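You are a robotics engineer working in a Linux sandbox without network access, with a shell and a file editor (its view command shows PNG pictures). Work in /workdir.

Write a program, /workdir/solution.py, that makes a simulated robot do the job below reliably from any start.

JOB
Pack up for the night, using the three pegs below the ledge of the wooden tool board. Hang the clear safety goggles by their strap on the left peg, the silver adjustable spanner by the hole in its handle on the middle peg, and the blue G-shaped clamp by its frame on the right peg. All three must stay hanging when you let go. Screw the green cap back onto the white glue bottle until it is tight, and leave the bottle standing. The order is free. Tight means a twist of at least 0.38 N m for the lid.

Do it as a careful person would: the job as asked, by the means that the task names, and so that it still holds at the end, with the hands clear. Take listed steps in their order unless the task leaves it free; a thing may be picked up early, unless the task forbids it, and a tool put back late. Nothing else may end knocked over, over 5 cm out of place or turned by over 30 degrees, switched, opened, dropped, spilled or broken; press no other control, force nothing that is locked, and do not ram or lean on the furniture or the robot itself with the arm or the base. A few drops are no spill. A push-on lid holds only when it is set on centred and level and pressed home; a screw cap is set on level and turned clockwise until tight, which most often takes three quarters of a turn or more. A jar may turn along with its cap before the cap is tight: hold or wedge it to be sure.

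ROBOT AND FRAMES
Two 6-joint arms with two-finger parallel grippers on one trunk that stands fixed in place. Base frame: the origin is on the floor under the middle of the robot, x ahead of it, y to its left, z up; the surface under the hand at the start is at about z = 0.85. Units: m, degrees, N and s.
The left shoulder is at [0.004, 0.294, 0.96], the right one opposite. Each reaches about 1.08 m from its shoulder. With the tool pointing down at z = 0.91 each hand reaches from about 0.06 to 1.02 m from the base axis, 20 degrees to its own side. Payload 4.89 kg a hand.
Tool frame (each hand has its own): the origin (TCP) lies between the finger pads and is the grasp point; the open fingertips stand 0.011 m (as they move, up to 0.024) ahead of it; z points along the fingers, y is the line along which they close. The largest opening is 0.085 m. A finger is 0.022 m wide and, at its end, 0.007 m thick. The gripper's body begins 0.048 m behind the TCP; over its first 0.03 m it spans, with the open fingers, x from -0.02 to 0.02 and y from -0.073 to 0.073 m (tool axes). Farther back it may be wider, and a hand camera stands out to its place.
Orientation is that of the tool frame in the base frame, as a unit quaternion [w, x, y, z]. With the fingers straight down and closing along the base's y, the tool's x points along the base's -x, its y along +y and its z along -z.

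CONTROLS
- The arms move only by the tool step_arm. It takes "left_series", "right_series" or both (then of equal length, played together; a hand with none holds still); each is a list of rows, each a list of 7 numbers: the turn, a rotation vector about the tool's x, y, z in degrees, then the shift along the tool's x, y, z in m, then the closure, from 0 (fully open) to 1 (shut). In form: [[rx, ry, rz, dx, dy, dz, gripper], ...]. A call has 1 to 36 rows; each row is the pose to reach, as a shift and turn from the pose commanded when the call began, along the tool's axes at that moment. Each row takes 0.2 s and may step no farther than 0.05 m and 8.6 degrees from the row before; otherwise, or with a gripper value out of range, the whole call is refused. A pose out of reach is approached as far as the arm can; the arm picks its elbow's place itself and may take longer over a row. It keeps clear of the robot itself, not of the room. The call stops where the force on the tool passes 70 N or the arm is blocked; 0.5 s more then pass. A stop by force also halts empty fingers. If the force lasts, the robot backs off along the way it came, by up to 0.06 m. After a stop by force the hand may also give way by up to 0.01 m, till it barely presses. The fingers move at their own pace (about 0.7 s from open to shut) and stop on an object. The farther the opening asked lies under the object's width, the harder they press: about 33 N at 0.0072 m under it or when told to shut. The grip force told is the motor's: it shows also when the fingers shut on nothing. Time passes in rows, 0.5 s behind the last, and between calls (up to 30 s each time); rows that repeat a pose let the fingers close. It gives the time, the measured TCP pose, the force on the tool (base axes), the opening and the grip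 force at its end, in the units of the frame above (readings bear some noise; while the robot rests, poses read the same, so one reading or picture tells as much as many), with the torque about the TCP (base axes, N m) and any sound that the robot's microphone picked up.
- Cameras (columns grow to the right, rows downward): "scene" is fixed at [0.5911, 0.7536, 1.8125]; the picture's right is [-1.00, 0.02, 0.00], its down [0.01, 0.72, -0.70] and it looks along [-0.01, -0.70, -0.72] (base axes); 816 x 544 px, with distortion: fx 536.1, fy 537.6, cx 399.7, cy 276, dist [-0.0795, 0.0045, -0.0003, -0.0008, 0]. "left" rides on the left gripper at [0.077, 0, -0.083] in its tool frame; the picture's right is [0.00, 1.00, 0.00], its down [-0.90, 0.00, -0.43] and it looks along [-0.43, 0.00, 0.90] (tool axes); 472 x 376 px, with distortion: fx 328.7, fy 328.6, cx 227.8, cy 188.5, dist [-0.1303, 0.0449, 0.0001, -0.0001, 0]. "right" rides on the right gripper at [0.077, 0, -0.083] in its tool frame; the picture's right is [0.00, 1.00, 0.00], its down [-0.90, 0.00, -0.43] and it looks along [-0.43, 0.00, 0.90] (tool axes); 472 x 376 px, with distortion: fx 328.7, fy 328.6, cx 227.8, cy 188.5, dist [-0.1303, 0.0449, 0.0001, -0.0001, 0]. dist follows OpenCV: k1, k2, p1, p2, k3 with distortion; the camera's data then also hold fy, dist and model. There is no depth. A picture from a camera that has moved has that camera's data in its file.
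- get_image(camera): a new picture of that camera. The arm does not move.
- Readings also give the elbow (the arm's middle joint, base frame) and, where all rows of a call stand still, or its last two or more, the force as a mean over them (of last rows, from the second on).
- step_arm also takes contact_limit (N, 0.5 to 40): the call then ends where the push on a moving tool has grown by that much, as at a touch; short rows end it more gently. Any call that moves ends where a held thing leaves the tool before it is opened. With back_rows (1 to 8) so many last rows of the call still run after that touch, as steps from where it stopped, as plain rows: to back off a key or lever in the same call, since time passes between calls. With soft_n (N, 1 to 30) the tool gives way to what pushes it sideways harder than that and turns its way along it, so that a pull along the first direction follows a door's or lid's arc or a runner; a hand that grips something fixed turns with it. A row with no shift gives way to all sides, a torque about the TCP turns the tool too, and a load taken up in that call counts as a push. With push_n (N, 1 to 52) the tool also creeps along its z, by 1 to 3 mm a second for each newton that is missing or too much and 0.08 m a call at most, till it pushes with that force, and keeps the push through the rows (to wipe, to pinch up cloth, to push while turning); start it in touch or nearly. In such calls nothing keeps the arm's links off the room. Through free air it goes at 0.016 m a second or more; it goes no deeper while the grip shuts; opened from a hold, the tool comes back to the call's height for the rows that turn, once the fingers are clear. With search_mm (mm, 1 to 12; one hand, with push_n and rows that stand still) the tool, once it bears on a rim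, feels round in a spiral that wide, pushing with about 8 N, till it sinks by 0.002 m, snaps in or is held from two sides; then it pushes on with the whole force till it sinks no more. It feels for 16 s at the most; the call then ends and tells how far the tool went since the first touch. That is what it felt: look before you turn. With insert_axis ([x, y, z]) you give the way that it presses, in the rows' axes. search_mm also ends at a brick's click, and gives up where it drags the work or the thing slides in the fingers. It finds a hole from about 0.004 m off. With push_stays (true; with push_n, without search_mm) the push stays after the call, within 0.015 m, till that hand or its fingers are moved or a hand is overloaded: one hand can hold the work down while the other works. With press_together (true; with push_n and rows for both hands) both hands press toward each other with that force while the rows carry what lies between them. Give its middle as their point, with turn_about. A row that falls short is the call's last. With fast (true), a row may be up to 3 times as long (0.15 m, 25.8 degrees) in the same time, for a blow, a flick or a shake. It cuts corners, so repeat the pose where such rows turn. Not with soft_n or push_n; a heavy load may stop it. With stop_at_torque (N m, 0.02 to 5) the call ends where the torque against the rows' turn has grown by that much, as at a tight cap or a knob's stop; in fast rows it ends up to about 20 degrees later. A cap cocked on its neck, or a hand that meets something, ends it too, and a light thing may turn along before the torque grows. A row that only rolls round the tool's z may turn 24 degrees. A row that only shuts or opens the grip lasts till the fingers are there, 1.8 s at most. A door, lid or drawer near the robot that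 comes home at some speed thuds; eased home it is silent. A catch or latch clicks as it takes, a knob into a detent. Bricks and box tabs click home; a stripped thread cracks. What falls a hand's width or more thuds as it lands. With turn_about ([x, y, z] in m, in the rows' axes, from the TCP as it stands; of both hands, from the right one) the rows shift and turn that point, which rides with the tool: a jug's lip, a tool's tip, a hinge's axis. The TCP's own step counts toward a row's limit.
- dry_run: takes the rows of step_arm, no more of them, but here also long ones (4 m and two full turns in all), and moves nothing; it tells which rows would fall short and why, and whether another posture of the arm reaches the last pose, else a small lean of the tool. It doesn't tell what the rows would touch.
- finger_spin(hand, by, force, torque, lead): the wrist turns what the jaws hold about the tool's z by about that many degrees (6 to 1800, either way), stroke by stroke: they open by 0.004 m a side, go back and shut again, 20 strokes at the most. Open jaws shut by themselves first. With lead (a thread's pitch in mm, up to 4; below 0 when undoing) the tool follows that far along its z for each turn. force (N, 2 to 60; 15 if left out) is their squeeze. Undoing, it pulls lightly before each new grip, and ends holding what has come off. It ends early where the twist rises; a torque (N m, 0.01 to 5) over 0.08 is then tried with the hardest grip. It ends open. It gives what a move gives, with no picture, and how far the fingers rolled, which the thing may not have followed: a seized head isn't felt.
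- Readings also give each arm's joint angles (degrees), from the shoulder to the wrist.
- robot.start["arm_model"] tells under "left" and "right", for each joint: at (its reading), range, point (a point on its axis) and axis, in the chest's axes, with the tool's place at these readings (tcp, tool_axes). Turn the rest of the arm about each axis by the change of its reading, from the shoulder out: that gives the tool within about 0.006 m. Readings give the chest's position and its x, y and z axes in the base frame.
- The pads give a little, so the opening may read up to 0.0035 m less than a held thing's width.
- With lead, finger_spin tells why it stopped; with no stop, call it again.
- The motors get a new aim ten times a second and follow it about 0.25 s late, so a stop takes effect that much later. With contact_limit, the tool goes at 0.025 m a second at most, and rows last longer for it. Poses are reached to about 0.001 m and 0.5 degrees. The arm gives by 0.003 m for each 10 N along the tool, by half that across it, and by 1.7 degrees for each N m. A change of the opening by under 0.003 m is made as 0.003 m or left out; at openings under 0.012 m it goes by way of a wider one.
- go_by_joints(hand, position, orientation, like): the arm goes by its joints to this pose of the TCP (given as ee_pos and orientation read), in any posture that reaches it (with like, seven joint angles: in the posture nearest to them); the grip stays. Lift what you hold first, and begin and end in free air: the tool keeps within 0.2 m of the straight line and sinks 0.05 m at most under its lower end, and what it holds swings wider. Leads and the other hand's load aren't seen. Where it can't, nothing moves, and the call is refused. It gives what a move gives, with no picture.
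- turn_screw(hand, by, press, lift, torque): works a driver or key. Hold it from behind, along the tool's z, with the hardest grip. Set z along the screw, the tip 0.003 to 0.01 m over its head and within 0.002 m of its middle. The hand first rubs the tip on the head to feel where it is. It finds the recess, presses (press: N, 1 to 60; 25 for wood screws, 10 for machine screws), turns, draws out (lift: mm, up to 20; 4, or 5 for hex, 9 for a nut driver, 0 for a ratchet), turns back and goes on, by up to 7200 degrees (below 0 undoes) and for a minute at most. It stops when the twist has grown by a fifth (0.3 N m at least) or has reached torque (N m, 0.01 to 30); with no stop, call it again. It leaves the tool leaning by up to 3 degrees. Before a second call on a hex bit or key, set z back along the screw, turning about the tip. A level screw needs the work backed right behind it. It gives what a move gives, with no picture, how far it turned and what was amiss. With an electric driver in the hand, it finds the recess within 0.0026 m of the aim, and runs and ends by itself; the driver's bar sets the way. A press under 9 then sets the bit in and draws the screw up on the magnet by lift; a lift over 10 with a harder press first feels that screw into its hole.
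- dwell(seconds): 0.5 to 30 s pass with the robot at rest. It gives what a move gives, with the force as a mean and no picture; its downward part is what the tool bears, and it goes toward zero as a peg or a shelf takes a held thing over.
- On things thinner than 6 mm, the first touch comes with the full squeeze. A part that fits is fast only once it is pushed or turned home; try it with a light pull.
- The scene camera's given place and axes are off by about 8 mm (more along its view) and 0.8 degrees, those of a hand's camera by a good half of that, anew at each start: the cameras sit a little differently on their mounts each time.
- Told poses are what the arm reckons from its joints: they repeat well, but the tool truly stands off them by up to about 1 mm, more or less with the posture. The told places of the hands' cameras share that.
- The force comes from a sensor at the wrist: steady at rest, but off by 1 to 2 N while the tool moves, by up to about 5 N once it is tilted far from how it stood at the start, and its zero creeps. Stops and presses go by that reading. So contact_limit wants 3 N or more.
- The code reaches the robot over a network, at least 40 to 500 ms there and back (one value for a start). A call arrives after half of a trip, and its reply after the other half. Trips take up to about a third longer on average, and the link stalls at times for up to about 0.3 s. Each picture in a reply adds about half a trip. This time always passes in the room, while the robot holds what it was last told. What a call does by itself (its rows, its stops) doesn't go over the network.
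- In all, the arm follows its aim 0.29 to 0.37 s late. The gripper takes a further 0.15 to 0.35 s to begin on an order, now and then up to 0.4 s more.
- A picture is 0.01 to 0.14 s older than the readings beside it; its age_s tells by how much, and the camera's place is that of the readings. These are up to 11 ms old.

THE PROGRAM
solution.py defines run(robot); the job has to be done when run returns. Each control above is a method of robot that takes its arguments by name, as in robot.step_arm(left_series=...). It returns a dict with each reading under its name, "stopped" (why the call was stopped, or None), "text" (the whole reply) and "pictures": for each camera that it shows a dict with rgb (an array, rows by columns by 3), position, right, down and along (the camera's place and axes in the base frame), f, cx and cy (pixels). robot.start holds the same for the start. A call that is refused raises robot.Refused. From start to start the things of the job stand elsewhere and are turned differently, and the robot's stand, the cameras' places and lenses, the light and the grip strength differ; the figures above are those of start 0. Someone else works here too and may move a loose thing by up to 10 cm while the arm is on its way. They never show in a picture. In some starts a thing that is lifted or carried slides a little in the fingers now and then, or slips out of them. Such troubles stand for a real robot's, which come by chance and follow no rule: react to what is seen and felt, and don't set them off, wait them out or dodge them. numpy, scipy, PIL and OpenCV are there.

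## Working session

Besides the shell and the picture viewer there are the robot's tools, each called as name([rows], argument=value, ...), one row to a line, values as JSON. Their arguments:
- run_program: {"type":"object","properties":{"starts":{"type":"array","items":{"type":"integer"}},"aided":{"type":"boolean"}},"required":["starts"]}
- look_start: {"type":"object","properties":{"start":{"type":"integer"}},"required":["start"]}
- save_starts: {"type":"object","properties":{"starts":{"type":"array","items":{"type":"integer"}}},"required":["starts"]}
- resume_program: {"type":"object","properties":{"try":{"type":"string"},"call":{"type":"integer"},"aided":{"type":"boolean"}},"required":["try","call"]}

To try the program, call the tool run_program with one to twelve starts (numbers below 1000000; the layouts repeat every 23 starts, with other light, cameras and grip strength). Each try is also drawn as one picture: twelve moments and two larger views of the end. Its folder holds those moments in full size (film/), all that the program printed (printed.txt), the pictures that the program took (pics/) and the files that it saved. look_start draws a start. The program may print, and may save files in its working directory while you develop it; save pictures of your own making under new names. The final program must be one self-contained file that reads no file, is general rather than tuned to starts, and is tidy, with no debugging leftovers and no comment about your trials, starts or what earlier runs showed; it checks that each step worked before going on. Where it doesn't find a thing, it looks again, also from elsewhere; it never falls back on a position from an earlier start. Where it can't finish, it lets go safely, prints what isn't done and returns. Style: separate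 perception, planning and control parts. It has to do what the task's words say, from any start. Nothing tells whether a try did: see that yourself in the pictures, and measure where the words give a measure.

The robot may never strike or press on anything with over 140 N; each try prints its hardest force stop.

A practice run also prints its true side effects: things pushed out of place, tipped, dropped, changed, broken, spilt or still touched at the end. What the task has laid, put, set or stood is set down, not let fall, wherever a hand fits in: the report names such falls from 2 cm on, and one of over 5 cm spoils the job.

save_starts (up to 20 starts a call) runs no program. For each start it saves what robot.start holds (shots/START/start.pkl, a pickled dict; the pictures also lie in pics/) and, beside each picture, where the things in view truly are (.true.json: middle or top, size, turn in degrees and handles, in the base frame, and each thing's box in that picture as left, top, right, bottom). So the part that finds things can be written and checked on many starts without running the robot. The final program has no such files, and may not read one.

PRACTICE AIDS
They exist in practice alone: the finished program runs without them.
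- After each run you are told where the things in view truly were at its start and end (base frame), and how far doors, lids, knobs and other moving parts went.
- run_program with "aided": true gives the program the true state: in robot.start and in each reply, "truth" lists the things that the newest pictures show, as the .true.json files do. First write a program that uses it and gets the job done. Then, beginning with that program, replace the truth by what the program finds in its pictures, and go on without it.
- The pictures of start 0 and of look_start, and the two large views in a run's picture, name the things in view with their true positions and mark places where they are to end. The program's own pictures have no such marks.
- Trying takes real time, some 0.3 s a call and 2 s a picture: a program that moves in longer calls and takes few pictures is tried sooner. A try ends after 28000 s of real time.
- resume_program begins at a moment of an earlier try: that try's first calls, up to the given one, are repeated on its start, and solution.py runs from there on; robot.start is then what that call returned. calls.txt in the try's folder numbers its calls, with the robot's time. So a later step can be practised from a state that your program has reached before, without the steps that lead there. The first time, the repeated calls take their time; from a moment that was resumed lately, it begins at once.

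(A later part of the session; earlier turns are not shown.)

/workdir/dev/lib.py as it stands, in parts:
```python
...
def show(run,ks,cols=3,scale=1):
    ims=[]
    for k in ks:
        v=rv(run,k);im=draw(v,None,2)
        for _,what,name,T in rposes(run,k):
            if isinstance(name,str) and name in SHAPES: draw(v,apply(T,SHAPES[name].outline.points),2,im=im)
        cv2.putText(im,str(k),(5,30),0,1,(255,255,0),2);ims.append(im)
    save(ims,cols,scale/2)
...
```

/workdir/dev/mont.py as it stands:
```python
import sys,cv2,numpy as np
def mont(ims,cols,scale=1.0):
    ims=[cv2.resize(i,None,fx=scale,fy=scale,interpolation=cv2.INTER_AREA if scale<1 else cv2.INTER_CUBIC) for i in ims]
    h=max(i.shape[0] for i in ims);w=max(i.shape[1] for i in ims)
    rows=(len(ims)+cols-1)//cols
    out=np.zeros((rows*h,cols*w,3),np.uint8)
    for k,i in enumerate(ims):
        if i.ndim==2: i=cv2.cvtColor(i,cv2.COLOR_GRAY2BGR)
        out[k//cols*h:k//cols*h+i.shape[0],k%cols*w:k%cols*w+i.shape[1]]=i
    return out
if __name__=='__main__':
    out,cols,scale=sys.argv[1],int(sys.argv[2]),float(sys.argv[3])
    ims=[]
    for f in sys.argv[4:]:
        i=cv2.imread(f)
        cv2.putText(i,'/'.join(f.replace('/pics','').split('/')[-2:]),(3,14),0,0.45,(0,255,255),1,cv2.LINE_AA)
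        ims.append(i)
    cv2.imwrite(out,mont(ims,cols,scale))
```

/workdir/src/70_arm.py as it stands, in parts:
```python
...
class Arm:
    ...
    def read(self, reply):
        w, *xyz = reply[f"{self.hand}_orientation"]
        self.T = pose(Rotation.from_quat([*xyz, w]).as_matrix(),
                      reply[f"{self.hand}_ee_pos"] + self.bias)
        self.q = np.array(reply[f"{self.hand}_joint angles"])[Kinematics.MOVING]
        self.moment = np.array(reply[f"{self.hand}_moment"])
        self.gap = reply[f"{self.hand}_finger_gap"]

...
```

run_program(starts=[200,201,202,203,204,205,206,207,208,209], aided=true)

```text
start 200: the program ran to its end; ended at 383 s after 160 calls; force stops 0; side effects: none; picture: runs/026_start200/film.png
truly, at the start (base frame, m): g clamp middle [0.389, -0.427, 0.863], turned 69.0 degrees; right peg top [1.06, -0.3, 1.229], turned -90.0 degrees; adjustable spanner middle [0.402, -0.123, 0.858], turned 27.0 degrees; middle peg top [1.06, -0.05, 1.229], turned -90.0 degrees; safety goggles middle [0.373, 0.11, 0.887], turned -100.0 degrees; left peg top [1.06, 0.2, 1.229], turned -90.0 degrees; glue bottle middle [0.53, -0.26, 0.934], turned -90.0 degrees; lid middle [0.38, -0.25, 0.858], turned -90.0 degrees
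truly, at the end (base frame, m): g clamp middle [0.389, -0.427, 0.863], turned 69.0 degrees; right peg top [1.06, -0.3, 1.229], turned -90.0 degrees; adjustable spanner middle [0.402, -0.123, 0.858], turned 27.0 degrees; middle peg top [1.06, -0.05, 1.229], turned -90.0 degrees; safety goggles middle [0.373, 0.11, 0.887], turned -100.0 degrees; left peg top [1.06, 0.2, 1.229], turned -90.0 degrees; glue bottle middle [0.528, -0.26, 0.934], turned -88.0 degrees; lid middle [0.528, -0.26, 1.014], turned -41.0 degrees; drill guard middle [0.702, 0.702, 1.189], turned to 0.0 degrees (shut 0.0, open 100.0); drill feed lever middle [0.774, 0.622, 1.376], turned to -0.0 degrees (shut 0.0, open 100.0); walnut offcut middle [0.43, 0.52, 0.862], turned -90.0 degrees; ash offcut middle [0.365, 0.49, 0.862], turned -60.0 degrees; drill quill middle [0.75, 0.7, 1.284], slid to -0.0 (shut 0.0, open 0.06); drill chuck middle [0.75, 0.7, 1.192], turned to 0.0 degrees (shut 0.0, open 360.0); oak rail middle [0.62, -0.5, 0.865], turned -97.0 degrees; walnut block middle [0.53, 0.58, 0.867], turned -96.0 degrees
truly, parts that move: right dowel slides from 0 (shut) to 14 (open) mm: 0 at the start, 0 to 0 on the way, 0 at the end; left dowel slides from 0 (shut) to 14 (open) mm: 0 at the start, 0 to 0 on the way, 0 at the end; drill feed lever turns from 0 (shut) to 100 (open) degrees: -0 at the start, -0 to -0 on the way, -0 at the end; drill guard turns from 0 (shut) to 100 (open) degrees: 0 at the start, 0 to 0 on the way, 0 at the end; drill chuck turns from 0 (shut) to 360 (open) degrees: 0 at the start, 0 to 0 on the way, 0 at the end; drill quill slides from 0 (shut) to 60 (open) mm: -0 at the start, -0 to -0 on the way, -0 at the end
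['cap'] [('grip', 'cap', 0.006, 0, 0)]
c96 t244 v27 SETBACK the cap would not go over the neck
Done.

start 201: the program ran to its end; ended at 258 s after 107 calls; force stops 0; side effects: none; picture: runs/026_start201/film.png
truly, at the start (base frame, m): g clamp middle [0.468, -0.26, 0.863], turned 87.0 degrees; adjustable spanner middle [0.455, 0.0, 0.858], turned -90.0 degrees; safety goggles middle [0.412, 0.319, 0.887], turned 53.0 degrees; glue bottle middle [0.531, -0.052, 0.934], turned -176.0 degrees; lid middle [0.38, -0.15, 0.858], turned -90.0 degrees
truly, at the end (base frame, m): g clamp middle [0.468, -0.26, 0.863], turned 87.0 degrees; adjustable spanner middle [0.455, 0.0, 0.858], turned -90.0 degrees; safety goggles middle [0.412, 0.319, 0.887], turned 53.0 degrees; glue bottle middle [0.531, -0.052, 0.934], turned -176.0 degrees; right dowel middle [0.67, 0.36, 0.898], slid to 0.0 (shut 0.0, open 0.014); oak rail middle [0.62, -0.4, 0.865], turned -97.0 degrees; lid middle [0.531, -0.052, 1.014], turned -41.0 degrees; dowelled rail middle [0.67, 0.43, 0.87], turned -90.0 degrees; ash offcut middle [0.365, 0.59, 0.862], turned -60.0 degrees; walnut offcut middle [0.43, 0.62, 0.862], turned -90.0 degrees; drill stop button middle [0.685, 0.784, 1.325], slid to -0.0 (shut 0.0, open 0.004); glue brush middle [0.72, -0.38, 0.857], turned -90.0 degrees; wood shaving middle [0.59, -0.6, 0.852], turned -128.0 degrees
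truly, parts that move: right dowel slides from 0 (shut) to 14 (open) mm: 0 at the start, 0 to 0 on the way, 0 at the end; left dowel slides from 0 (shut) to 14 (open) mm: 0 at the start, 0 to 0 on the way, 0 at the end; drill stop button slides from 0 (shut) to 4 (open) mm: -0 at the start, -0 to -0 on the way, -0 at the end; middle bench drawer slides from 0 (shut) to 360 (open) mm: 0 at the start, 0 to 0 on the way, 0 at the end
['cap'] [('grip', 'cap', 0, 0.0015, 7)]
Done.

start 202: the program ran to its end; ended at 394 s after 172 calls; force stops 0; side effects: none; picture: runs/026_start202/film.png
truly, at the start (base frame, m): g clamp middle [0.351, -0.459, 0.863], turned -48.0 degrees; adjustable spanner middle [0.408, -0.088, 0.858], turned 36.0 degrees; safety goggles middle [0.338, 0.156, 0.887], turned -174.0 degrees; glue bottle middle [0.428, -0.256, 0.934], turned -106.0 degrees; lid middle [0.33, -0.25, 0.858], turned -90.0 degrees
truly, at the end (base frame, m): g clamp middle [0.351, -0.459, 0.863], turned -48.0 degrees; adjustable spanner middle [0.408, -0.088, 0.858], turned 36.0 degrees; safety goggles middle [0.338, 0.156, 0.887], turned -174.0 degrees; glue bottle middle [0.45, -0.257, 0.934], turned -105.0 degrees; lid middle [0.45, -0.257, 1.014], turned -124.0 degrees; drill guard middle [0.652, 0.702, 1.189], turned to 0.0 degrees (shut 0.0, open 100.0); drill feed lever middle [0.724, 0.622, 1.376], turned to -0.0 degrees (shut 0.0, open 100.0); left dowel middle [0.62, 0.4, 0.898], slid to 0.0 (shut 0.0, open 0.014); drill quill middle [0.7, 0.7, 1.284], slid to -0.0 (shut 0.0, open 0.06); drill chuck middle [0.7, 0.7, 1.192], turned to 0.0 degrees (shut 0.0, open 360.0); right dowel middle [0.62, 0.26, 0.898], slid to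 0.0 (shut 0.0, open 0.014); oak rail middle [0.57, -0.5, 0.865], turned -97.0 degrees; dowelled rail middle [0.62, 0.33, 0.87], turned -90.0 degrees; walnut offcut middle [0.38, 0.52, 0.862], turned -90.0 degrees; walnut block middle [0.48, 0.58, 0.867], turned -96.0 degrees; walnut board middle [0.6, -0.24, 0.861], turned -82.0 degrees
truly, parts that move: right dowel slides from 0 (shut) to 14 (open) mm: 0 at the start, 0 to 0 on the way, 0 at the end; left dowel slides from 0 (shut) to 14 (open) mm: 0 at the start, 0 to 0 on the way, 0 at the end; drill feed lever turns from 0 (shut) to 100 (open) degrees: -0 at the start, -0 to -0 on the way, -0 at the end; drill guard turns from 0 (shut) to 100 (open) degrees: 0 at the start, 0 to 0 on the way, 0 at the end; drill chuck turns from 0 (shut) to 360 (open) degrees: 0 at the start, 0 to 0 on the way, 0 at the end; drill quill slides from 0 (shut) to 60 (open) mm: -0 at the start, -0 to -0 on the way, -0 at the end; middle bench drawer slides from 0 (shut) to 360 (open) mm: 0 at the start, 0 to 0 on the way, 0 at the end
['cap'] [('grip', 'cap', 0.004, 0.004, 0)]
c113 t276 v31 SETBACK the cap would not go over the neck
Done.

start 203: the program ran to its end; ended at 295 s after 150 calls; force stops 0; side effects: none; picture: runs/026_start203/film.png
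truly, at the start (base frame, m): g clamp middle [0.36, -0.321, 0.863], turned 27.0 degrees; right peg top [1.01, -0.2, 1.229], turned -90.0 degrees; adjustable spanner middle [0.376, 0.05, 0.858], turned -72.0 degrees; middle peg top [1.01, 0.05, 1.229], turned -90.0 degrees; safety goggles middle [0.35, 0.324, 0.887], turned -121.0 degrees; left peg top [1.01, 0.3, 1.229], turned -90.0 degrees; glue bottle middle [0.473, -0.11, 0.934], turned 158.0 degrees
truly, at the end (base frame, m): g clamp middle [0.36, -0.321, 0.863], turned 27.0 degrees; right peg top [1.01, -0.2, 1.229], turned -90.0 degrees; adjustable spanner middle [0.376, 0.05, 0.858], turned -72.0 degrees; middle peg top [1.01, 0.05, 1.229], turned -90.0 degrees; safety goggles middle [0.35, 0.324, 0.887], turned -121.0 degrees; left peg top [1.01, 0.3, 1.229], turned -90.0 degrees; glue bottle middle [0.472, -0.11, 0.934], turned 157.0 degrees; lid middle [0.472, -0.11, 1.014], turned -29.0 degrees; right dowel middle [0.62, 0.36, 0.898], slid to 0.0 (shut 0.0, open 0.014); left dowel middle [0.62, 0.5, 0.898], slid to 0.0 (shut 0.0, open 0.014); oak rail middle [0.57, -0.4, 0.865], turned -97.0 degrees; dowelled rail middle [0.62, 0.43, 0.87], turned -90.0 degrees; glue brush middle [0.67, -0.38, 0.857], turned -90.0 degrees; drill stop button middle [0.635, 0.784, 1.325], slid to -0.0 (shut 0.0, open 0.004); drill feed lever middle [0.724, 0.722, 1.376], turned to -0.0 degrees (shut 0.0, open 100.0); wood shaving middle [0.54, -0.6, 0.852], turned -128.0 degrees
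truly, parts that move: right dowel slides from 0 (shut) to 14 (open) mm: 0 at the start, 0 to 0 on the way, 0 at the end; left dowel slides from 0 (shut) to 14 (open) mm: 0 at the start, 0 to 0 on the way, 0 at the end; drill feed lever turns from 0 (shut) to 100 (open) degrees: -0 at the start, -0 to -0 on the way, -0 at the end; drill stop button slides from 0 (shut) to 4 (open) mm: -0 at the start, -0 to -0 on the way, -0 at the end; drill guard turns from 0 (shut) to 100 (open) degrees: 0 at the start, 0 to 0 on the way, 0 at the end; middle bench drawer slides from 0 (shut) to 360 (open) mm: 0 at the start, 0 to 0 on the way, 0 at the end
['cap'] [('grip', 'cap', -0.004, 0.002, -9), ('turn', 'cap')]
c85 t195 v27 SETBACK injected
c115 t235 v27 SETBACK the cap does not get tight
Done.

start 204: the program ran to its end; ended at 167 s after 85 calls; force stops 0; side effects: none; picture: runs/026_start204/film.png
truly, at the start (base frame, m): g clamp middle [0.388, -0.282, 0.863], turned -163.0 degrees; right peg top [1.06, -0.2, 1.229], turned -90.0 degrees; adjustable spanner middle [0.453, 0.034, 0.858], turned 1.0 degrees; middle peg top [1.06, 0.05, 1.229], turned -90.0 degrees; safety goggles middle [0.417, 0.253, 0.887], turned 87.0 degrees; left peg top [1.06, 0.3, 1.229], turned -90.0 degrees; glue bottle middle [0.497, -0.099, 0.934], turned 40.0 degrees
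truly, at the end (base frame, m): g clamp middle [0.388, -0.282, 0.863], turned -163.0 degrees; right peg top [1.06, -0.2, 1.229], turned -90.0 degrees; adjustable spanner middle [1.052, 0.052, 1.131], turned 146.0 degrees; middle peg top [1.06, 0.05, 1.229], turned -90.0 degrees; safety goggles middle [0.417, 0.253, 0.887], turned 87.0 degrees; left peg top [1.06, 0.3, 1.229], turned -90.0 degrees; glue bottle middle [0.497, -0.099, 0.934], turned 40.0 degrees; oak rail middle [0.62, -0.4, 0.865], turned -97.0 degrees; left dowel middle [0.67, 0.5, 0.898], slid to 0.0 (shut 0.0, open 0.014); dowelled rail middle [0.67, 0.43, 0.87], turned -90.0 degrees; drill stop button middle [0.685, 0.784, 1.325], slid to -0.0 (shut 0.0, open 0.004); glue brush middle [0.72, -0.38, 0.857], turned -90.0 degrees; wood shaving middle [0.59, -0.6, 0.852], turned -128.0 degrees
truly, parts that move: right dowel slides from 0 (shut) to 14 (open) mm: 0 at the start, 0 to 0 on the way, 0 at the end; left dowel slides from 0 (shut) to 14 (open) mm: 0 at the start, 0 to 0 on the way, 0 at the end; drill stop button slides from 0 (shut) to 4 (open) mm: -0 at the start, -0 to -0 on the way, -0 at the end; middle bench drawer slides from 0 (shut) to 360 (open) mm: 0 at the start, 0 to 0 on the way, 0 at the end; drill feed lever turns from 0 (shut) to 100 (open) degrees: -0 at the start, -0 to -0 on the way, -0 at the end; drill guard turns from 0 (shut) to 100 (open) degrees: 0 at the start, 0 to 0 on the way, 0 at the end
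['spanner'] [('aim', '', (0, 0.002, 0)), ('aim', '', (0.002, 0, 0)), ('aim', '', (-0.002, 0, 0))]
Done.

start 205: the program ran to its end; ended at 906 s after 444 calls; force stops 0; side effects: goggles on the floor; picture: runs/026_start205/film.png
truly, at the start (base frame, m): g clamp middle [0.337, -0.354, 0.863], turned 155.0 degrees; right peg top [1.01, -0.25, 1.229], turned -90.0 degrees; adjustable spanner middle [0.447, -0.008, 0.858], turned -66.0 degrees; middle peg top [1.01, 0.0, 1.229], turned -90.0 degrees; safety goggles middle [0.411, 0.253, 0.887], turned -14.0 degrees; left peg top [1.01, 0.25, 1.229], turned -90.0 degrees; glue bottle middle [0.396, -0.192, 0.934], turned -179.0 degrees; lid middle [0.33, -0.2, 0.858], turned -90.0 degrees
truly, at the end (base frame, m): g clamp middle [0.337, -0.354, 0.863], turned 155.0 degrees; right peg top [1.01, -0.25, 1.229], turned -90.0 degrees; adjustable spanner middle [0.447, -0.008, 0.858], turned -66.0 degrees; middle peg top [1.01, 0.0, 1.229], turned -90.0 degrees; left peg top [1.01, 0.25, 1.229], turned -90.0 degrees; glue bottle middle [0.396, -0.192, 0.934], turned -179.0 degrees; left dowel middle [0.62, 0.45, 0.898], slid to 0.0 (shut 0.0, open 0.014); right dowel middle [0.62, 0.31, 0.898], slid to 0.0 (shut 0.0, open 0.014); drill stop button middle [0.635, 0.734, 1.325], slid to -0.0 (shut 0.0, open 0.004); oak rail middle [0.57, -0.45, 0.865], turned -97.0 degrees; drill feed lever middle [0.724, 0.672, 1.376], turned to -0.0 degrees (shut 0.0, open 100.0); dowelled rail middle [0.62, 0.38, 0.87], turned -90.0 degrees; drill guard middle [0.652, 0.752, 1.189], turned to 0.0 degrees (shut 0.0, open 100.0); drill quill middle [0.7, 0.75, 1.284], slid to -0.0 (shut 0.0, open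 0.06); drill chuck middle [0.7, 0.75, 1.192], turned to 0.0 degrees (shut 0.0, open 360.0); glue brush middle [0.67, -0.43, 0.857], turned -90.0 degrees
truly, parts that move: right dowel slides from 0 (shut) to 14 (open) mm: 0 at the start, 0 to 0 on the way, 0 at the end; left dowel slides from 0 (shut) to 14 (open) mm: 0 at the start, 0 to 0 on the way, 0 at the end; drill stop button slides from 0 (shut) to 4 (open) mm: -0 at the start, -0 to -0 on the way, -0 at the end; drill feed lever turns from 0 (shut) to 100 (open) degrees: -0 at the start, -0 to -0 on the way, -0 at the end; drill guard turns from 0 (shut) to 100 (open) degrees: 0 at the start, 0 to 0 on the way, 0 at the end; drill chuck turns from 0 (shut) to 360 (open) degrees: 0 at the start, 0 to 0 on the way, 0 at the end; drill quill slides from 0 (shut) to 60 (open) mm: -0 at the start, -0 to -0 on the way, -0 at the end
['goggles'] [('drop', 'goggles', 0.3), ('drop', 'goggles', 0.3, (0.08, 0, 0), -30)]
c58 t145 v21 SETBACK the goggles slipped out of the fingers
c97 t221 v38 SETBACK there is no sign of the goggles
c141 t304 v57 SETBACK there is no sign of the goggles
c185 t388 v76 SETBACK there is no sign of the goggles
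c227 t472 v94 SETBACK there is no sign of the goggles
c271 t557 v113 SETBACK there is no sign of the goggles
c311 t640 v130 SETBACK there is no sign of the goggles
c355 t721 v149 SETBACK there is no sign of the goggles
c399 t808 v168 SETBACK there is no sign of the goggles
c441 t890 v186 SETBACK there is no sign of the goggles
Not done: hanging the goggles: there is no sign of the goggles

start 206: the program ran to its end; ended at 285 s after 135 calls; force stops 0; side effects: adjustable spanner was dropped, not set down; picture: runs/026_start206/film.png
truly, at the start (base frame, m): g clamp middle [0.327, -0.345, 0.863], turned 7.0 degrees; adjustable spanner middle [0.378, -0.095, 0.858], turned -89.0 degrees; safety goggles middle [0.31, 0.266, 0.887], turned 57.0 degrees; glue bottle middle [0.258, -0.137, 0.934], turned -68.0 degrees
truly, at the end (base frame, m): g clamp middle [0.327, -0.345, 0.863], turned 7.0 degrees; adjustable spanner middle [0.949, -0.05, 1.132], turned -165.0 degrees; safety goggles middle [0.31, 0.266, 0.887], turned 57.0 degrees; glue bottle middle [0.258, -0.137, 0.934], turned -68.0 degrees; drill feed lever middle [0.674, 0.622, 1.376], turned to -0.0 degrees (shut 0.0, open 100.0); left dowel middle [0.57, 0.4, 0.898], slid to 0.0 (shut 0.0, open 0.014); right dowel middle [0.57, 0.26, 0.898], slid to 0.0 (shut 0.0, open 0.014); dowelled rail middle [0.57, 0.33, 0.87], turned -90.0 degrees; oak rail middle [0.52, -0.5, 0.865], turned -97.0 degrees; walnut board middle [0.55, -0.24, 0.861], turned -82.0 degrees; glue brush middle [0.62, -0.48, 0.857], turned -90.0 degrees; walnut offcut middle [0.33, 0.52, 0.862], turned -90.0 degrees; glue pot middle [0.7, -0.44, 0.873], turned -90.0 degrees; ash offcut middle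 [0.265, 0.49, 0.862], turned -60.0 degrees
truly, parts that move: right dowel slides from 0 (shut) to 14 (open) mm: 0 at the start, 0 to 0 on the way, 0 at the end; drill feed lever turns from 0 (shut) to 100 (open) degrees: -0 at the start, -0 to -0 on the way, -0 at the end; left dowel slides from 0 (shut) to 14 (open) mm: 0 at the start, 0 to 0 on the way, 0 at the end; middle bench drawer slides from 0 (shut) to 360 (open) mm: 0 at the start, 0 to 0 on the way, 0 at the end
['spanner'] [('drop', 'spanner', 0.2), ('drop', 'spanner', 0.3)]
c59 t144 v22 SETBACK the spanner slipped out of the fingers
c86 t189 v29 SETBACK the spanner slipped out of the fingers
Done.

start 207: the program ran to its end; ended at 388 s after 167 calls; force stops 0; side effects: g clamp was dropped, not set down; picture: runs/026_start207/film.png
truly, at the start (base frame, m): g clamp middle [0.372, -0.392, 0.863], turned -3.0 degrees; right peg top [1.01, -0.2, 1.229], turned -90.0 degrees; adjustable spanner middle [0.34, -0.013, 0.858], turned -9.0 degrees; middle peg top [1.01, 0.05, 1.229], turned -90.0 degrees; safety goggles middle [0.344, 0.216, 0.887], turned -92.0 degrees; left peg top [1.01, 0.3, 1.229], turned -90.0 degrees; glue bottle middle [0.439, -0.282, 0.934], turned -25.0 degrees; lid middle [0.33, -0.15, 0.858], turned -90.0 degrees
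truly, at the end (base frame, m): g clamp middle [1.007, -0.206, 1.154], turned -97.0 degrees; right peg top [1.01, -0.2, 1.229], turned -90.0 degrees; adjustable spanner middle [0.34, -0.013, 0.858], turned -9.0 degrees; middle peg top [1.01, 0.05, 1.229], turned -90.0 degrees; safety goggles middle [0.344, 0.216, 0.887], turned -92.0 degrees; left peg top [1.01, 0.3, 1.229], turned -90.0 degrees; glue bottle middle [0.478, -0.214, 0.934], turned -25.0 degrees; right dowel middle [0.62, 0.36, 0.898], slid to 0.0 (shut 0.0, open 0.014); oak rail middle [0.57, -0.4, 0.865], turned -97.0 degrees; dowelled rail middle [0.62, 0.43, 0.87], turned -90.0 degrees; glue brush middle [0.67, -0.38, 0.857], turned -90.0 degrees; wood shaving middle [0.54, -0.6, 0.852], turned -128.0 degrees
truly, parts that move: right dowel slides from 0 (shut) to 14 (open) mm: 0 at the start, 0 to 0 on the way, 0 at the end; left dowel slides from 0 (shut) to 14 (open) mm: 0 at the start, 0 to 0 on the way, 0 at the end
['clamp'] [('drop', 'clamp', 0.15), ('drop', 'clamp', 0.3)]
c60 t138 v22 SETBACK the clamp slipped out of the fingers
c105 t246 v33 SETBACK the clamp slipped out of the fingers
Done.

start 208: the program ran to its end; ended at 330 s after 163 calls; force stops 0; side effects: none; picture: runs/026_start208/film.png
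truly, at the start (base frame, m): g clamp middle [0.417, -0.41, 0.863], turned 171.0 degrees; right peg top [1.01, -0.2, 1.229], turned -90.0 degrees; adjustable spanner middle [0.43, -0.02, 0.858], turned -90.0 degrees; middle peg top [1.01, 0.05, 1.229], turned -90.0 degrees; safety goggles middle [0.351, 0.278, 0.887], turned 47.0 degrees; left peg top [1.01, 0.3, 1.229], turned -90.0 degrees; glue bottle middle [0.476, -0.211, 0.934], turned -93.0 degrees; lid middle [0.33, -0.15, 0.858], turned -90.0 degrees
truly, at the end (base frame, m): g clamp middle [0.417, -0.41, 0.863], turned 171.0 degrees; right peg top [1.01, -0.2, 1.229], turned -90.0 degrees; adjustable spanner middle [0.43, -0.02, 0.858], turned -90.0 degrees; middle peg top [1.01, 0.05, 1.229], turned -90.0 degrees; safety goggles middle [0.351, 0.278, 0.887], turned 47.0 degrees; left peg top [1.01, 0.3, 1.229], turned -90.0 degrees; glue bottle middle [0.477, -0.211, 0.934], turned -92.0 degrees; lid middle [0.477, -0.211, 1.014], turned -37.0 degrees; oak rail middle [0.57, -0.4, 0.865], turned -97.0 degrees; dowelled rail middle [0.62, 0.43, 0.87], turned -90.0 degrees; glue brush middle [0.67, -0.38, 0.857], turned -90.0 degrees; drill feed lever middle [0.724, 0.722, 1.376], turned to -0.0 degrees (shut 0.0, open 100.0); wood shaving middle [0.54, -0.6, 0.852], turned -128.0 degrees; drill guard middle [0.652, 0.802, 1.189], turned to 0.0 degrees (shut 0.0, open 100.0)
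truly, parts that move: right dowel slides from 0 (shut) to 14 (open) mm: 0 at the start, 0 to 0 on the way, 0 at the end; left dowel slides from 0 (shut) to 14 (open) mm: 0 at the start, 0 to 0 on the way, 0 at the end; drill feed lever turns from 0 (shut) to 100 (open) degrees: -0 at the start, -0 to -0 on the way, -0 at the end; drill guard turns from 0 (shut) to 100 (open) degrees: 0 at the start, 0 to 0 on the way, 0 at the end; middle bench drawer slides from 0 (shut) to 360 (open) mm: 0 at the start, 0 to 0 on the way, 0 at the end
['cap'] [('drop', 'cap', 0.08), ('drop', 'cap', 0.25)]
c62 t135 v22 SETBACK the cap slipped out of the fingers
c93 t189 v29 SETBACK the cap slipped out of the fingers
Done.

start 209: the program ran to its end; ended at 332 s after 133 calls; force stops 0; side effects: none; picture: runs/026_start209/film.png
truly, at the start (base frame, m): g clamp middle [0.383, -0.392, 0.863], turned 100.0 degrees; right peg top [1.01, -0.25, 1.229], turned -90.0 degrees; adjustable spanner middle [0.454, -0.076, 0.858], turned 83.0 degrees; middle peg top [1.01, 0.0, 1.229], turned -90.0 degrees; safety goggles middle [0.371, 0.279, 0.887], turned 102.0 degrees; left peg top [1.01, 0.25, 1.229], turned -90.0 degrees; glue bottle middle [0.342, -0.097, 0.934], turned 62.0 degrees
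truly, at the end (base frame, m): g clamp middle [0.383, -0.392, 0.863], turned 100.0 degrees; right peg top [1.01, -0.25, 1.229], turned -90.0 degrees; adjustable spanner middle [0.454, -0.076, 0.858], turned 83.0 degrees; middle peg top [1.01, 0.0, 1.229], turned -90.0 degrees; safety goggles middle [0.371, 0.279, 0.887], turned 102.0 degrees; left peg top [1.01, 0.25, 1.229], turned -90.0 degrees; glue bottle middle [0.341, -0.095, 0.934], turned 60.0 degrees; oak rail middle [0.57, -0.45, 0.865], turned -97.0 degrees; drill feed lever middle [0.724, 0.672, 1.376], turned to -0.0 degrees (shut 0.0, open 100.0); dowelled rail middle [0.62, 0.38, 0.87], turned -90.0 degrees; drill guard middle [0.652, 0.752, 1.189], turned to 0.0 degrees (shut 0.0, open 100.0); drill chuck middle [0.7, 0.75, 1.192], turned to 0.0 degrees (shut 0.0, open 360.0); drill quill middle [0.7, 0.75, 1.284], slid to -0.0 (shut 0.0, open 0.06); glue brush middle [0.67, -0.43, 0.857], turned -90.0 degrees; walnut offcut middle [0.38, 0.57, 0.862], turned -90.0 degrees; ash offcut middle [0.315, 0.54, 0.862], turned -60.0 degrees
truly, parts that move: right dowel slides from 0 (shut) to 14 (open) mm: 0 at the start, 0 to 0 on the way, 0 at the end; left dowel slides from 0 (shut) to 14 (open) mm: 0 at the start, 0 to 0 on the way, 0 at the end; drill feed lever turns from 0 (shut) to 100 (open) degrees: -0 at the start, -0 to -0 on the way, -0 at the end; drill guard turns from 0 (shut) to 100 (open) degrees: 0 at the start, 0 to 0 on the way, 0 at the end; drill chuck turns from 0 (shut) to 360 (open) degrees: 0 at the start, 0 to 0 on the way, 0 at the end; drill quill slides from 0 (shut) to 60 (open) mm: -0 at the start, -0 to -0 on the way, -0 at the end; middle bench drawer slides from 0 (shut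) to 360 (open) mm: 0 at the start, 0 to 0 on the way, 0 at the end
['cap'] [('drop', 'cap', 0.15)]
c62 t163 v22 SETBACK the cap slipped out of the fingers
Done.
```

```bash
cd /workdir && python3 dev/summ.py 026 | cut -c1-420; grep -E "truth safety|found|still" runs/026_start205/log.txt | head -30 | cut -c1-120; grep -E "went|thread|inhand" runs/026_start204/log.txt | cut -c1-130; python3 - <<'E'
exec(open('/workdir/dev/lib.py').read())
show('026_start205',[22,23,24,25,26,27],3,1)
E
```

```text
start200 ca29.4 bo58.9 seat-2 srch(7,1,-2) <<c96 v27 the cap would not go over the neck>> ca29.1 bo58.2 seat-16 srch(0,-0,-16) turn253 tw3:0.55
start201 ca29.6 bo57.6 seat-7 turn566 tw3:0.56
start202 bo59.1 aside20 ca29.1 bo59.1 seat4 srch(4,-2,-6) <<c113 v31 the cap would not go over the neck>> ca28.8 bo59.1 seat-9 turn256 tw3:0.58
start203 ca29.1 bo58.2 seat4 srch(-5,-0,-7) <<c85 v27 injected>> <<c115 v27 the cap does not get tight>> turn0 tw34:0.54
start204 sp21.1 went3/0.0 went29/0.0 low(1,1,-28) H0.81/-41 | turn0 tw0:0.00
start205 go5.2 <<c56 v21 thud>> <<c58 v21 the goggles slipped out of the fingers>> <<c97 v38 there is no sign of the goggles>> <<c141 v57 there is no sign of the goggles>> <<c173 v70 thud, thud>> <<c185 v76 there is no sign of the goggles>> <<c227 v94 there is no sign of the goggles>> <<c271 v113 there is no sign of the goggles>> <<c311 v130 there is no sign of the goggles>> <<c355 v149 there is no sign of the goggle
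start206 [v22 still sp 0.59] sp21.3 <<c57 v22 thud>> <<c59 v22 the spanner slipped out of the fingers>> [v29 still sp 0.68] sp21.3 <<c84 v29 thud>> <<c86 v29 the spanner slipped out of the fingers>> sp21.7 went3/0.0 went30/0.0 low(-2,0,-30) H0.91/-40 | turn0 tw0:0.00
start207 cl22.4 <<c58 v22 thud>> <<c60 v22 the clamp slipped out of the fingers>> bo59.2 aside45 cl21.6 <<c103 v33 thud>> <<c105 v33 the clamp slipped out of the fingers>> bo59.2 aside45 cl22.4 low(-1,-1,-38) H0.97/-36 | turn0 tw0:0.00
start208 ca29.3 <<c62 v22 the cap slipped out of the fingers>> ca29.3 <<c91 v29 thud>> <<c93 v29 the cap slipped out of the fingers>> ca29.3 bo59.3 seat-14 srch(0,-1,-14) turn253 tw3:0.58
start209 ca29.6 <<c60 v22 thud>> <<c62 v22 the cap slipped out of the fingers>> ca29.1 bo58.9 seat-15 srch(1,3,-14) turn252 tw3:0.54
c0 t0 v0    truth safety goggles [411. 253. 887. -14.   1.]
c41 t83 v18 found bottle 1.2063 False @[ 0.3974 -0.1906  0.8497] 0.0
c41 t83 v18 found cap 1.3379 False @[ 0.3316 -0.1979  0.8497] 0.0
c41 t83 v18 found goggles 1.1452 False @[0.4307 0.3238 0.8597] 74.6
c41 t83 v18 found spanner 1.1290 False @[0.4106 0.0788 0.8547] 114.2
c41 t83 v18 found clamp 1.2868 False @[ 0.2707 -0.3324  0.8597] 154.7
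c45 t122 v19 still goggles 1.0000 0.0001 @[0.431  0.3238 0.8597] 74.4
c47 t125 v20 still goggles 1.0000 0.0008 @[0.4297 0.3233 0.8597] 75.2
c49 t127 v21 still goggles 1.0000 0.0020 @[0.4338 0.3211 0.8597] 72.4
c54 t137 v21    truth safety goggles [412. 251. 916. -13.   1.]
c55 t141 v21    truth safety goggles [ 412.  252. 1186.  -13.    1.]
c56 t142 v21    truth safety goggles [218. 294. 922. -86. 147.]
c57 t144 v21    truth safety goggles [228. 299. 914. -75. 157.]
c61 t155 v21    truth safety goggles [223. 300. 851. -77. 125.]
c66 t160 v24 found goggles 0.2693 False @[0.3327 0.5211 0.8597] -24.1
c83 t188 v32 found goggles 0.5985 False @[0.2227 0.2248 0.8597] -94.3
c91 t212 v35    truth safety goggles [225. 297. 850. -77. 123.]
c97 t221 v38 found goggles 0.6890 False @[0.9128 0.5646 0.8597] -63.8
c103 t237 v39    truth safety goggles [226. 294. 850. -78. 122.]
c106 t239 v41 found goggles 0.6804 False @[0.285  0.3022 0.8597] 8.2
c123 t268 v49 found goggles 0.5677 False @[ 0.3854 -0.2997  0.8597] 5.3
c124 t280 v49    truth safety goggles [227. 291. 850. -79. 121.]
c133 t293 v53    truth safety goggles [228. 287. 850. -80. 120.]
c140 t304 v56    truth safety goggles [229. 284. 850. -81. 119.]
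c141 t304 v57 found goggles 0.5852 False @[0.8642 0.6082 0.8597] -50.2
c150 t324 v60 found goggles 0.4187 False @[0.2591 0.4631 0.8597] -27.0
c153 t332 v61    truth safety goggles [229. 281. 850. -81. 118.]
c166 t352 v67    truth safety goggles [230. 278. 850. -82. 118.]
c167 t352 v68 found goggles 0.6830 False @[0.2848 0.2884 0.8597] 8.0
c171 t368 v69    truth safety goggles [232. 275. 831. -83.  79.]
c60 t132 v23 inhand spanner 1.0000 [ 0.0013 -0.0009  0.    ] [-0.     -2.5323  0.    ] 0.0211 @[0.8702 0.0693 1.2398] 70.6
c63 t134 v24 inhand spanner 1.0000 [-0.  0. -0.] [ 0.     -1.0365 -0.    ] 0.0211 @[0.872  0.0697 1.2423] 63.4
c65 t135 v25 inhand spanner 1.0000 [0.0001 0.     0.    ] [ 0.     -0.0157  0.    ] 0.0211 @[0.9928 0.076  1.2302] 57.4
c67 t136 v26 inhand spanner 1.0000 [-0. -0. -0.] [-0.     -0.1053 -0.    ] 0.0211 @[0.9923 0.0213 1.2312] 58.0
c67 t136 v26 thread [-0.0032  0.002   0.0018]
c73 t145 v28 went 0.0032 0.0000 [ 0.0003 -0.0003 -0.0037]
c75 t148 v29 went 0.0291 0.0000 [ 0.0002 -0.0003 -0.0308]
```

View /workdir/v/a.png

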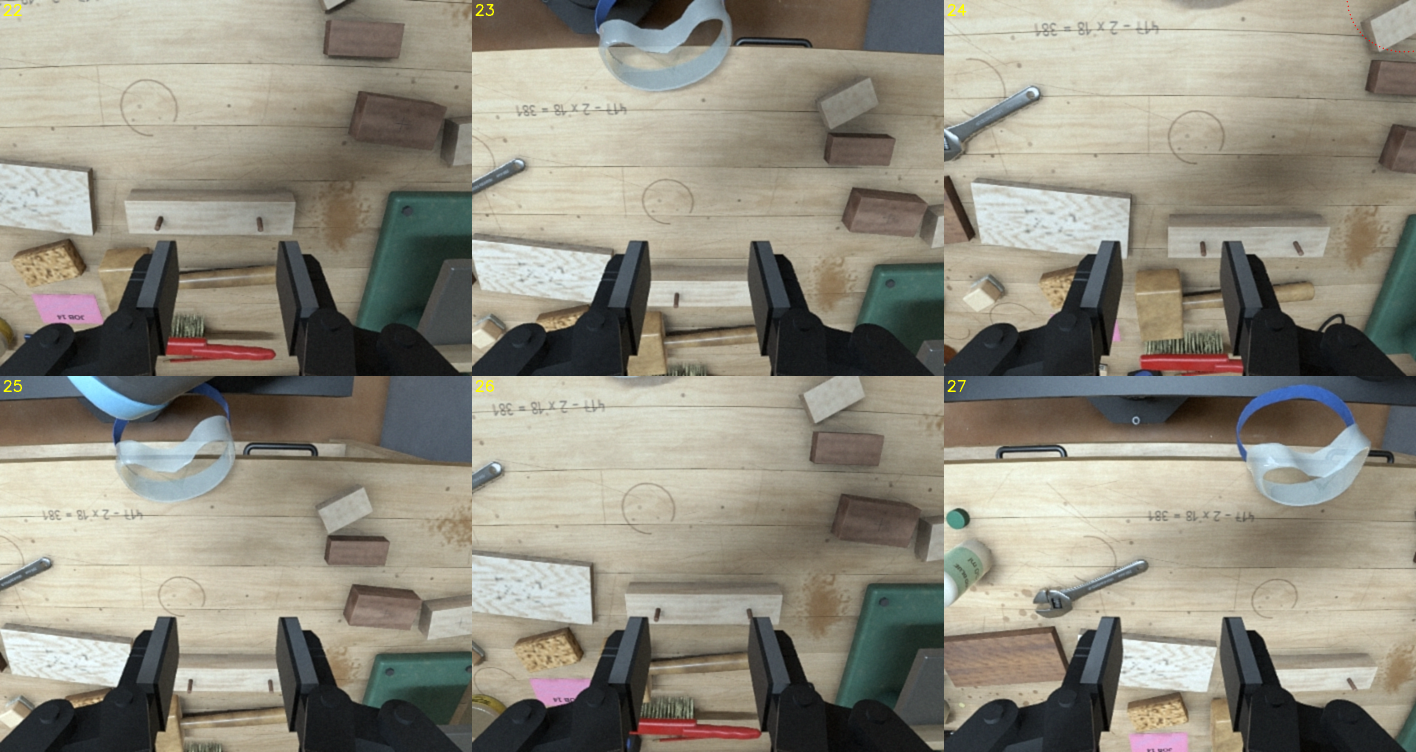

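```bash
cd /workdir && ls && cat dev/build.sh && wc -l src/*.py
```

```text
__pycache__
dev
pics
runs
shots
solution.py
src
start0
v
#!/bin/bash
cd /workdir
if [ "$1" = final ]; then cat src/*.py | grep -v '# DEV$' > solution.py; else cat src/*.py dev/recorder.py > solution.py; fi
python -m py_compile solution.py
   96 src/10_geometry.py
  133 src/20_camera.py
  158 src/30_fit.py
  204 src/35_shapes.py
   59 src/38_pegs.py
   80 src/40_measure.py
  113 src/50_kinematics.py
  261 src/60_planning.py
  113 src/70_arm.py
  635 src/80_job.py
 1852 total
```

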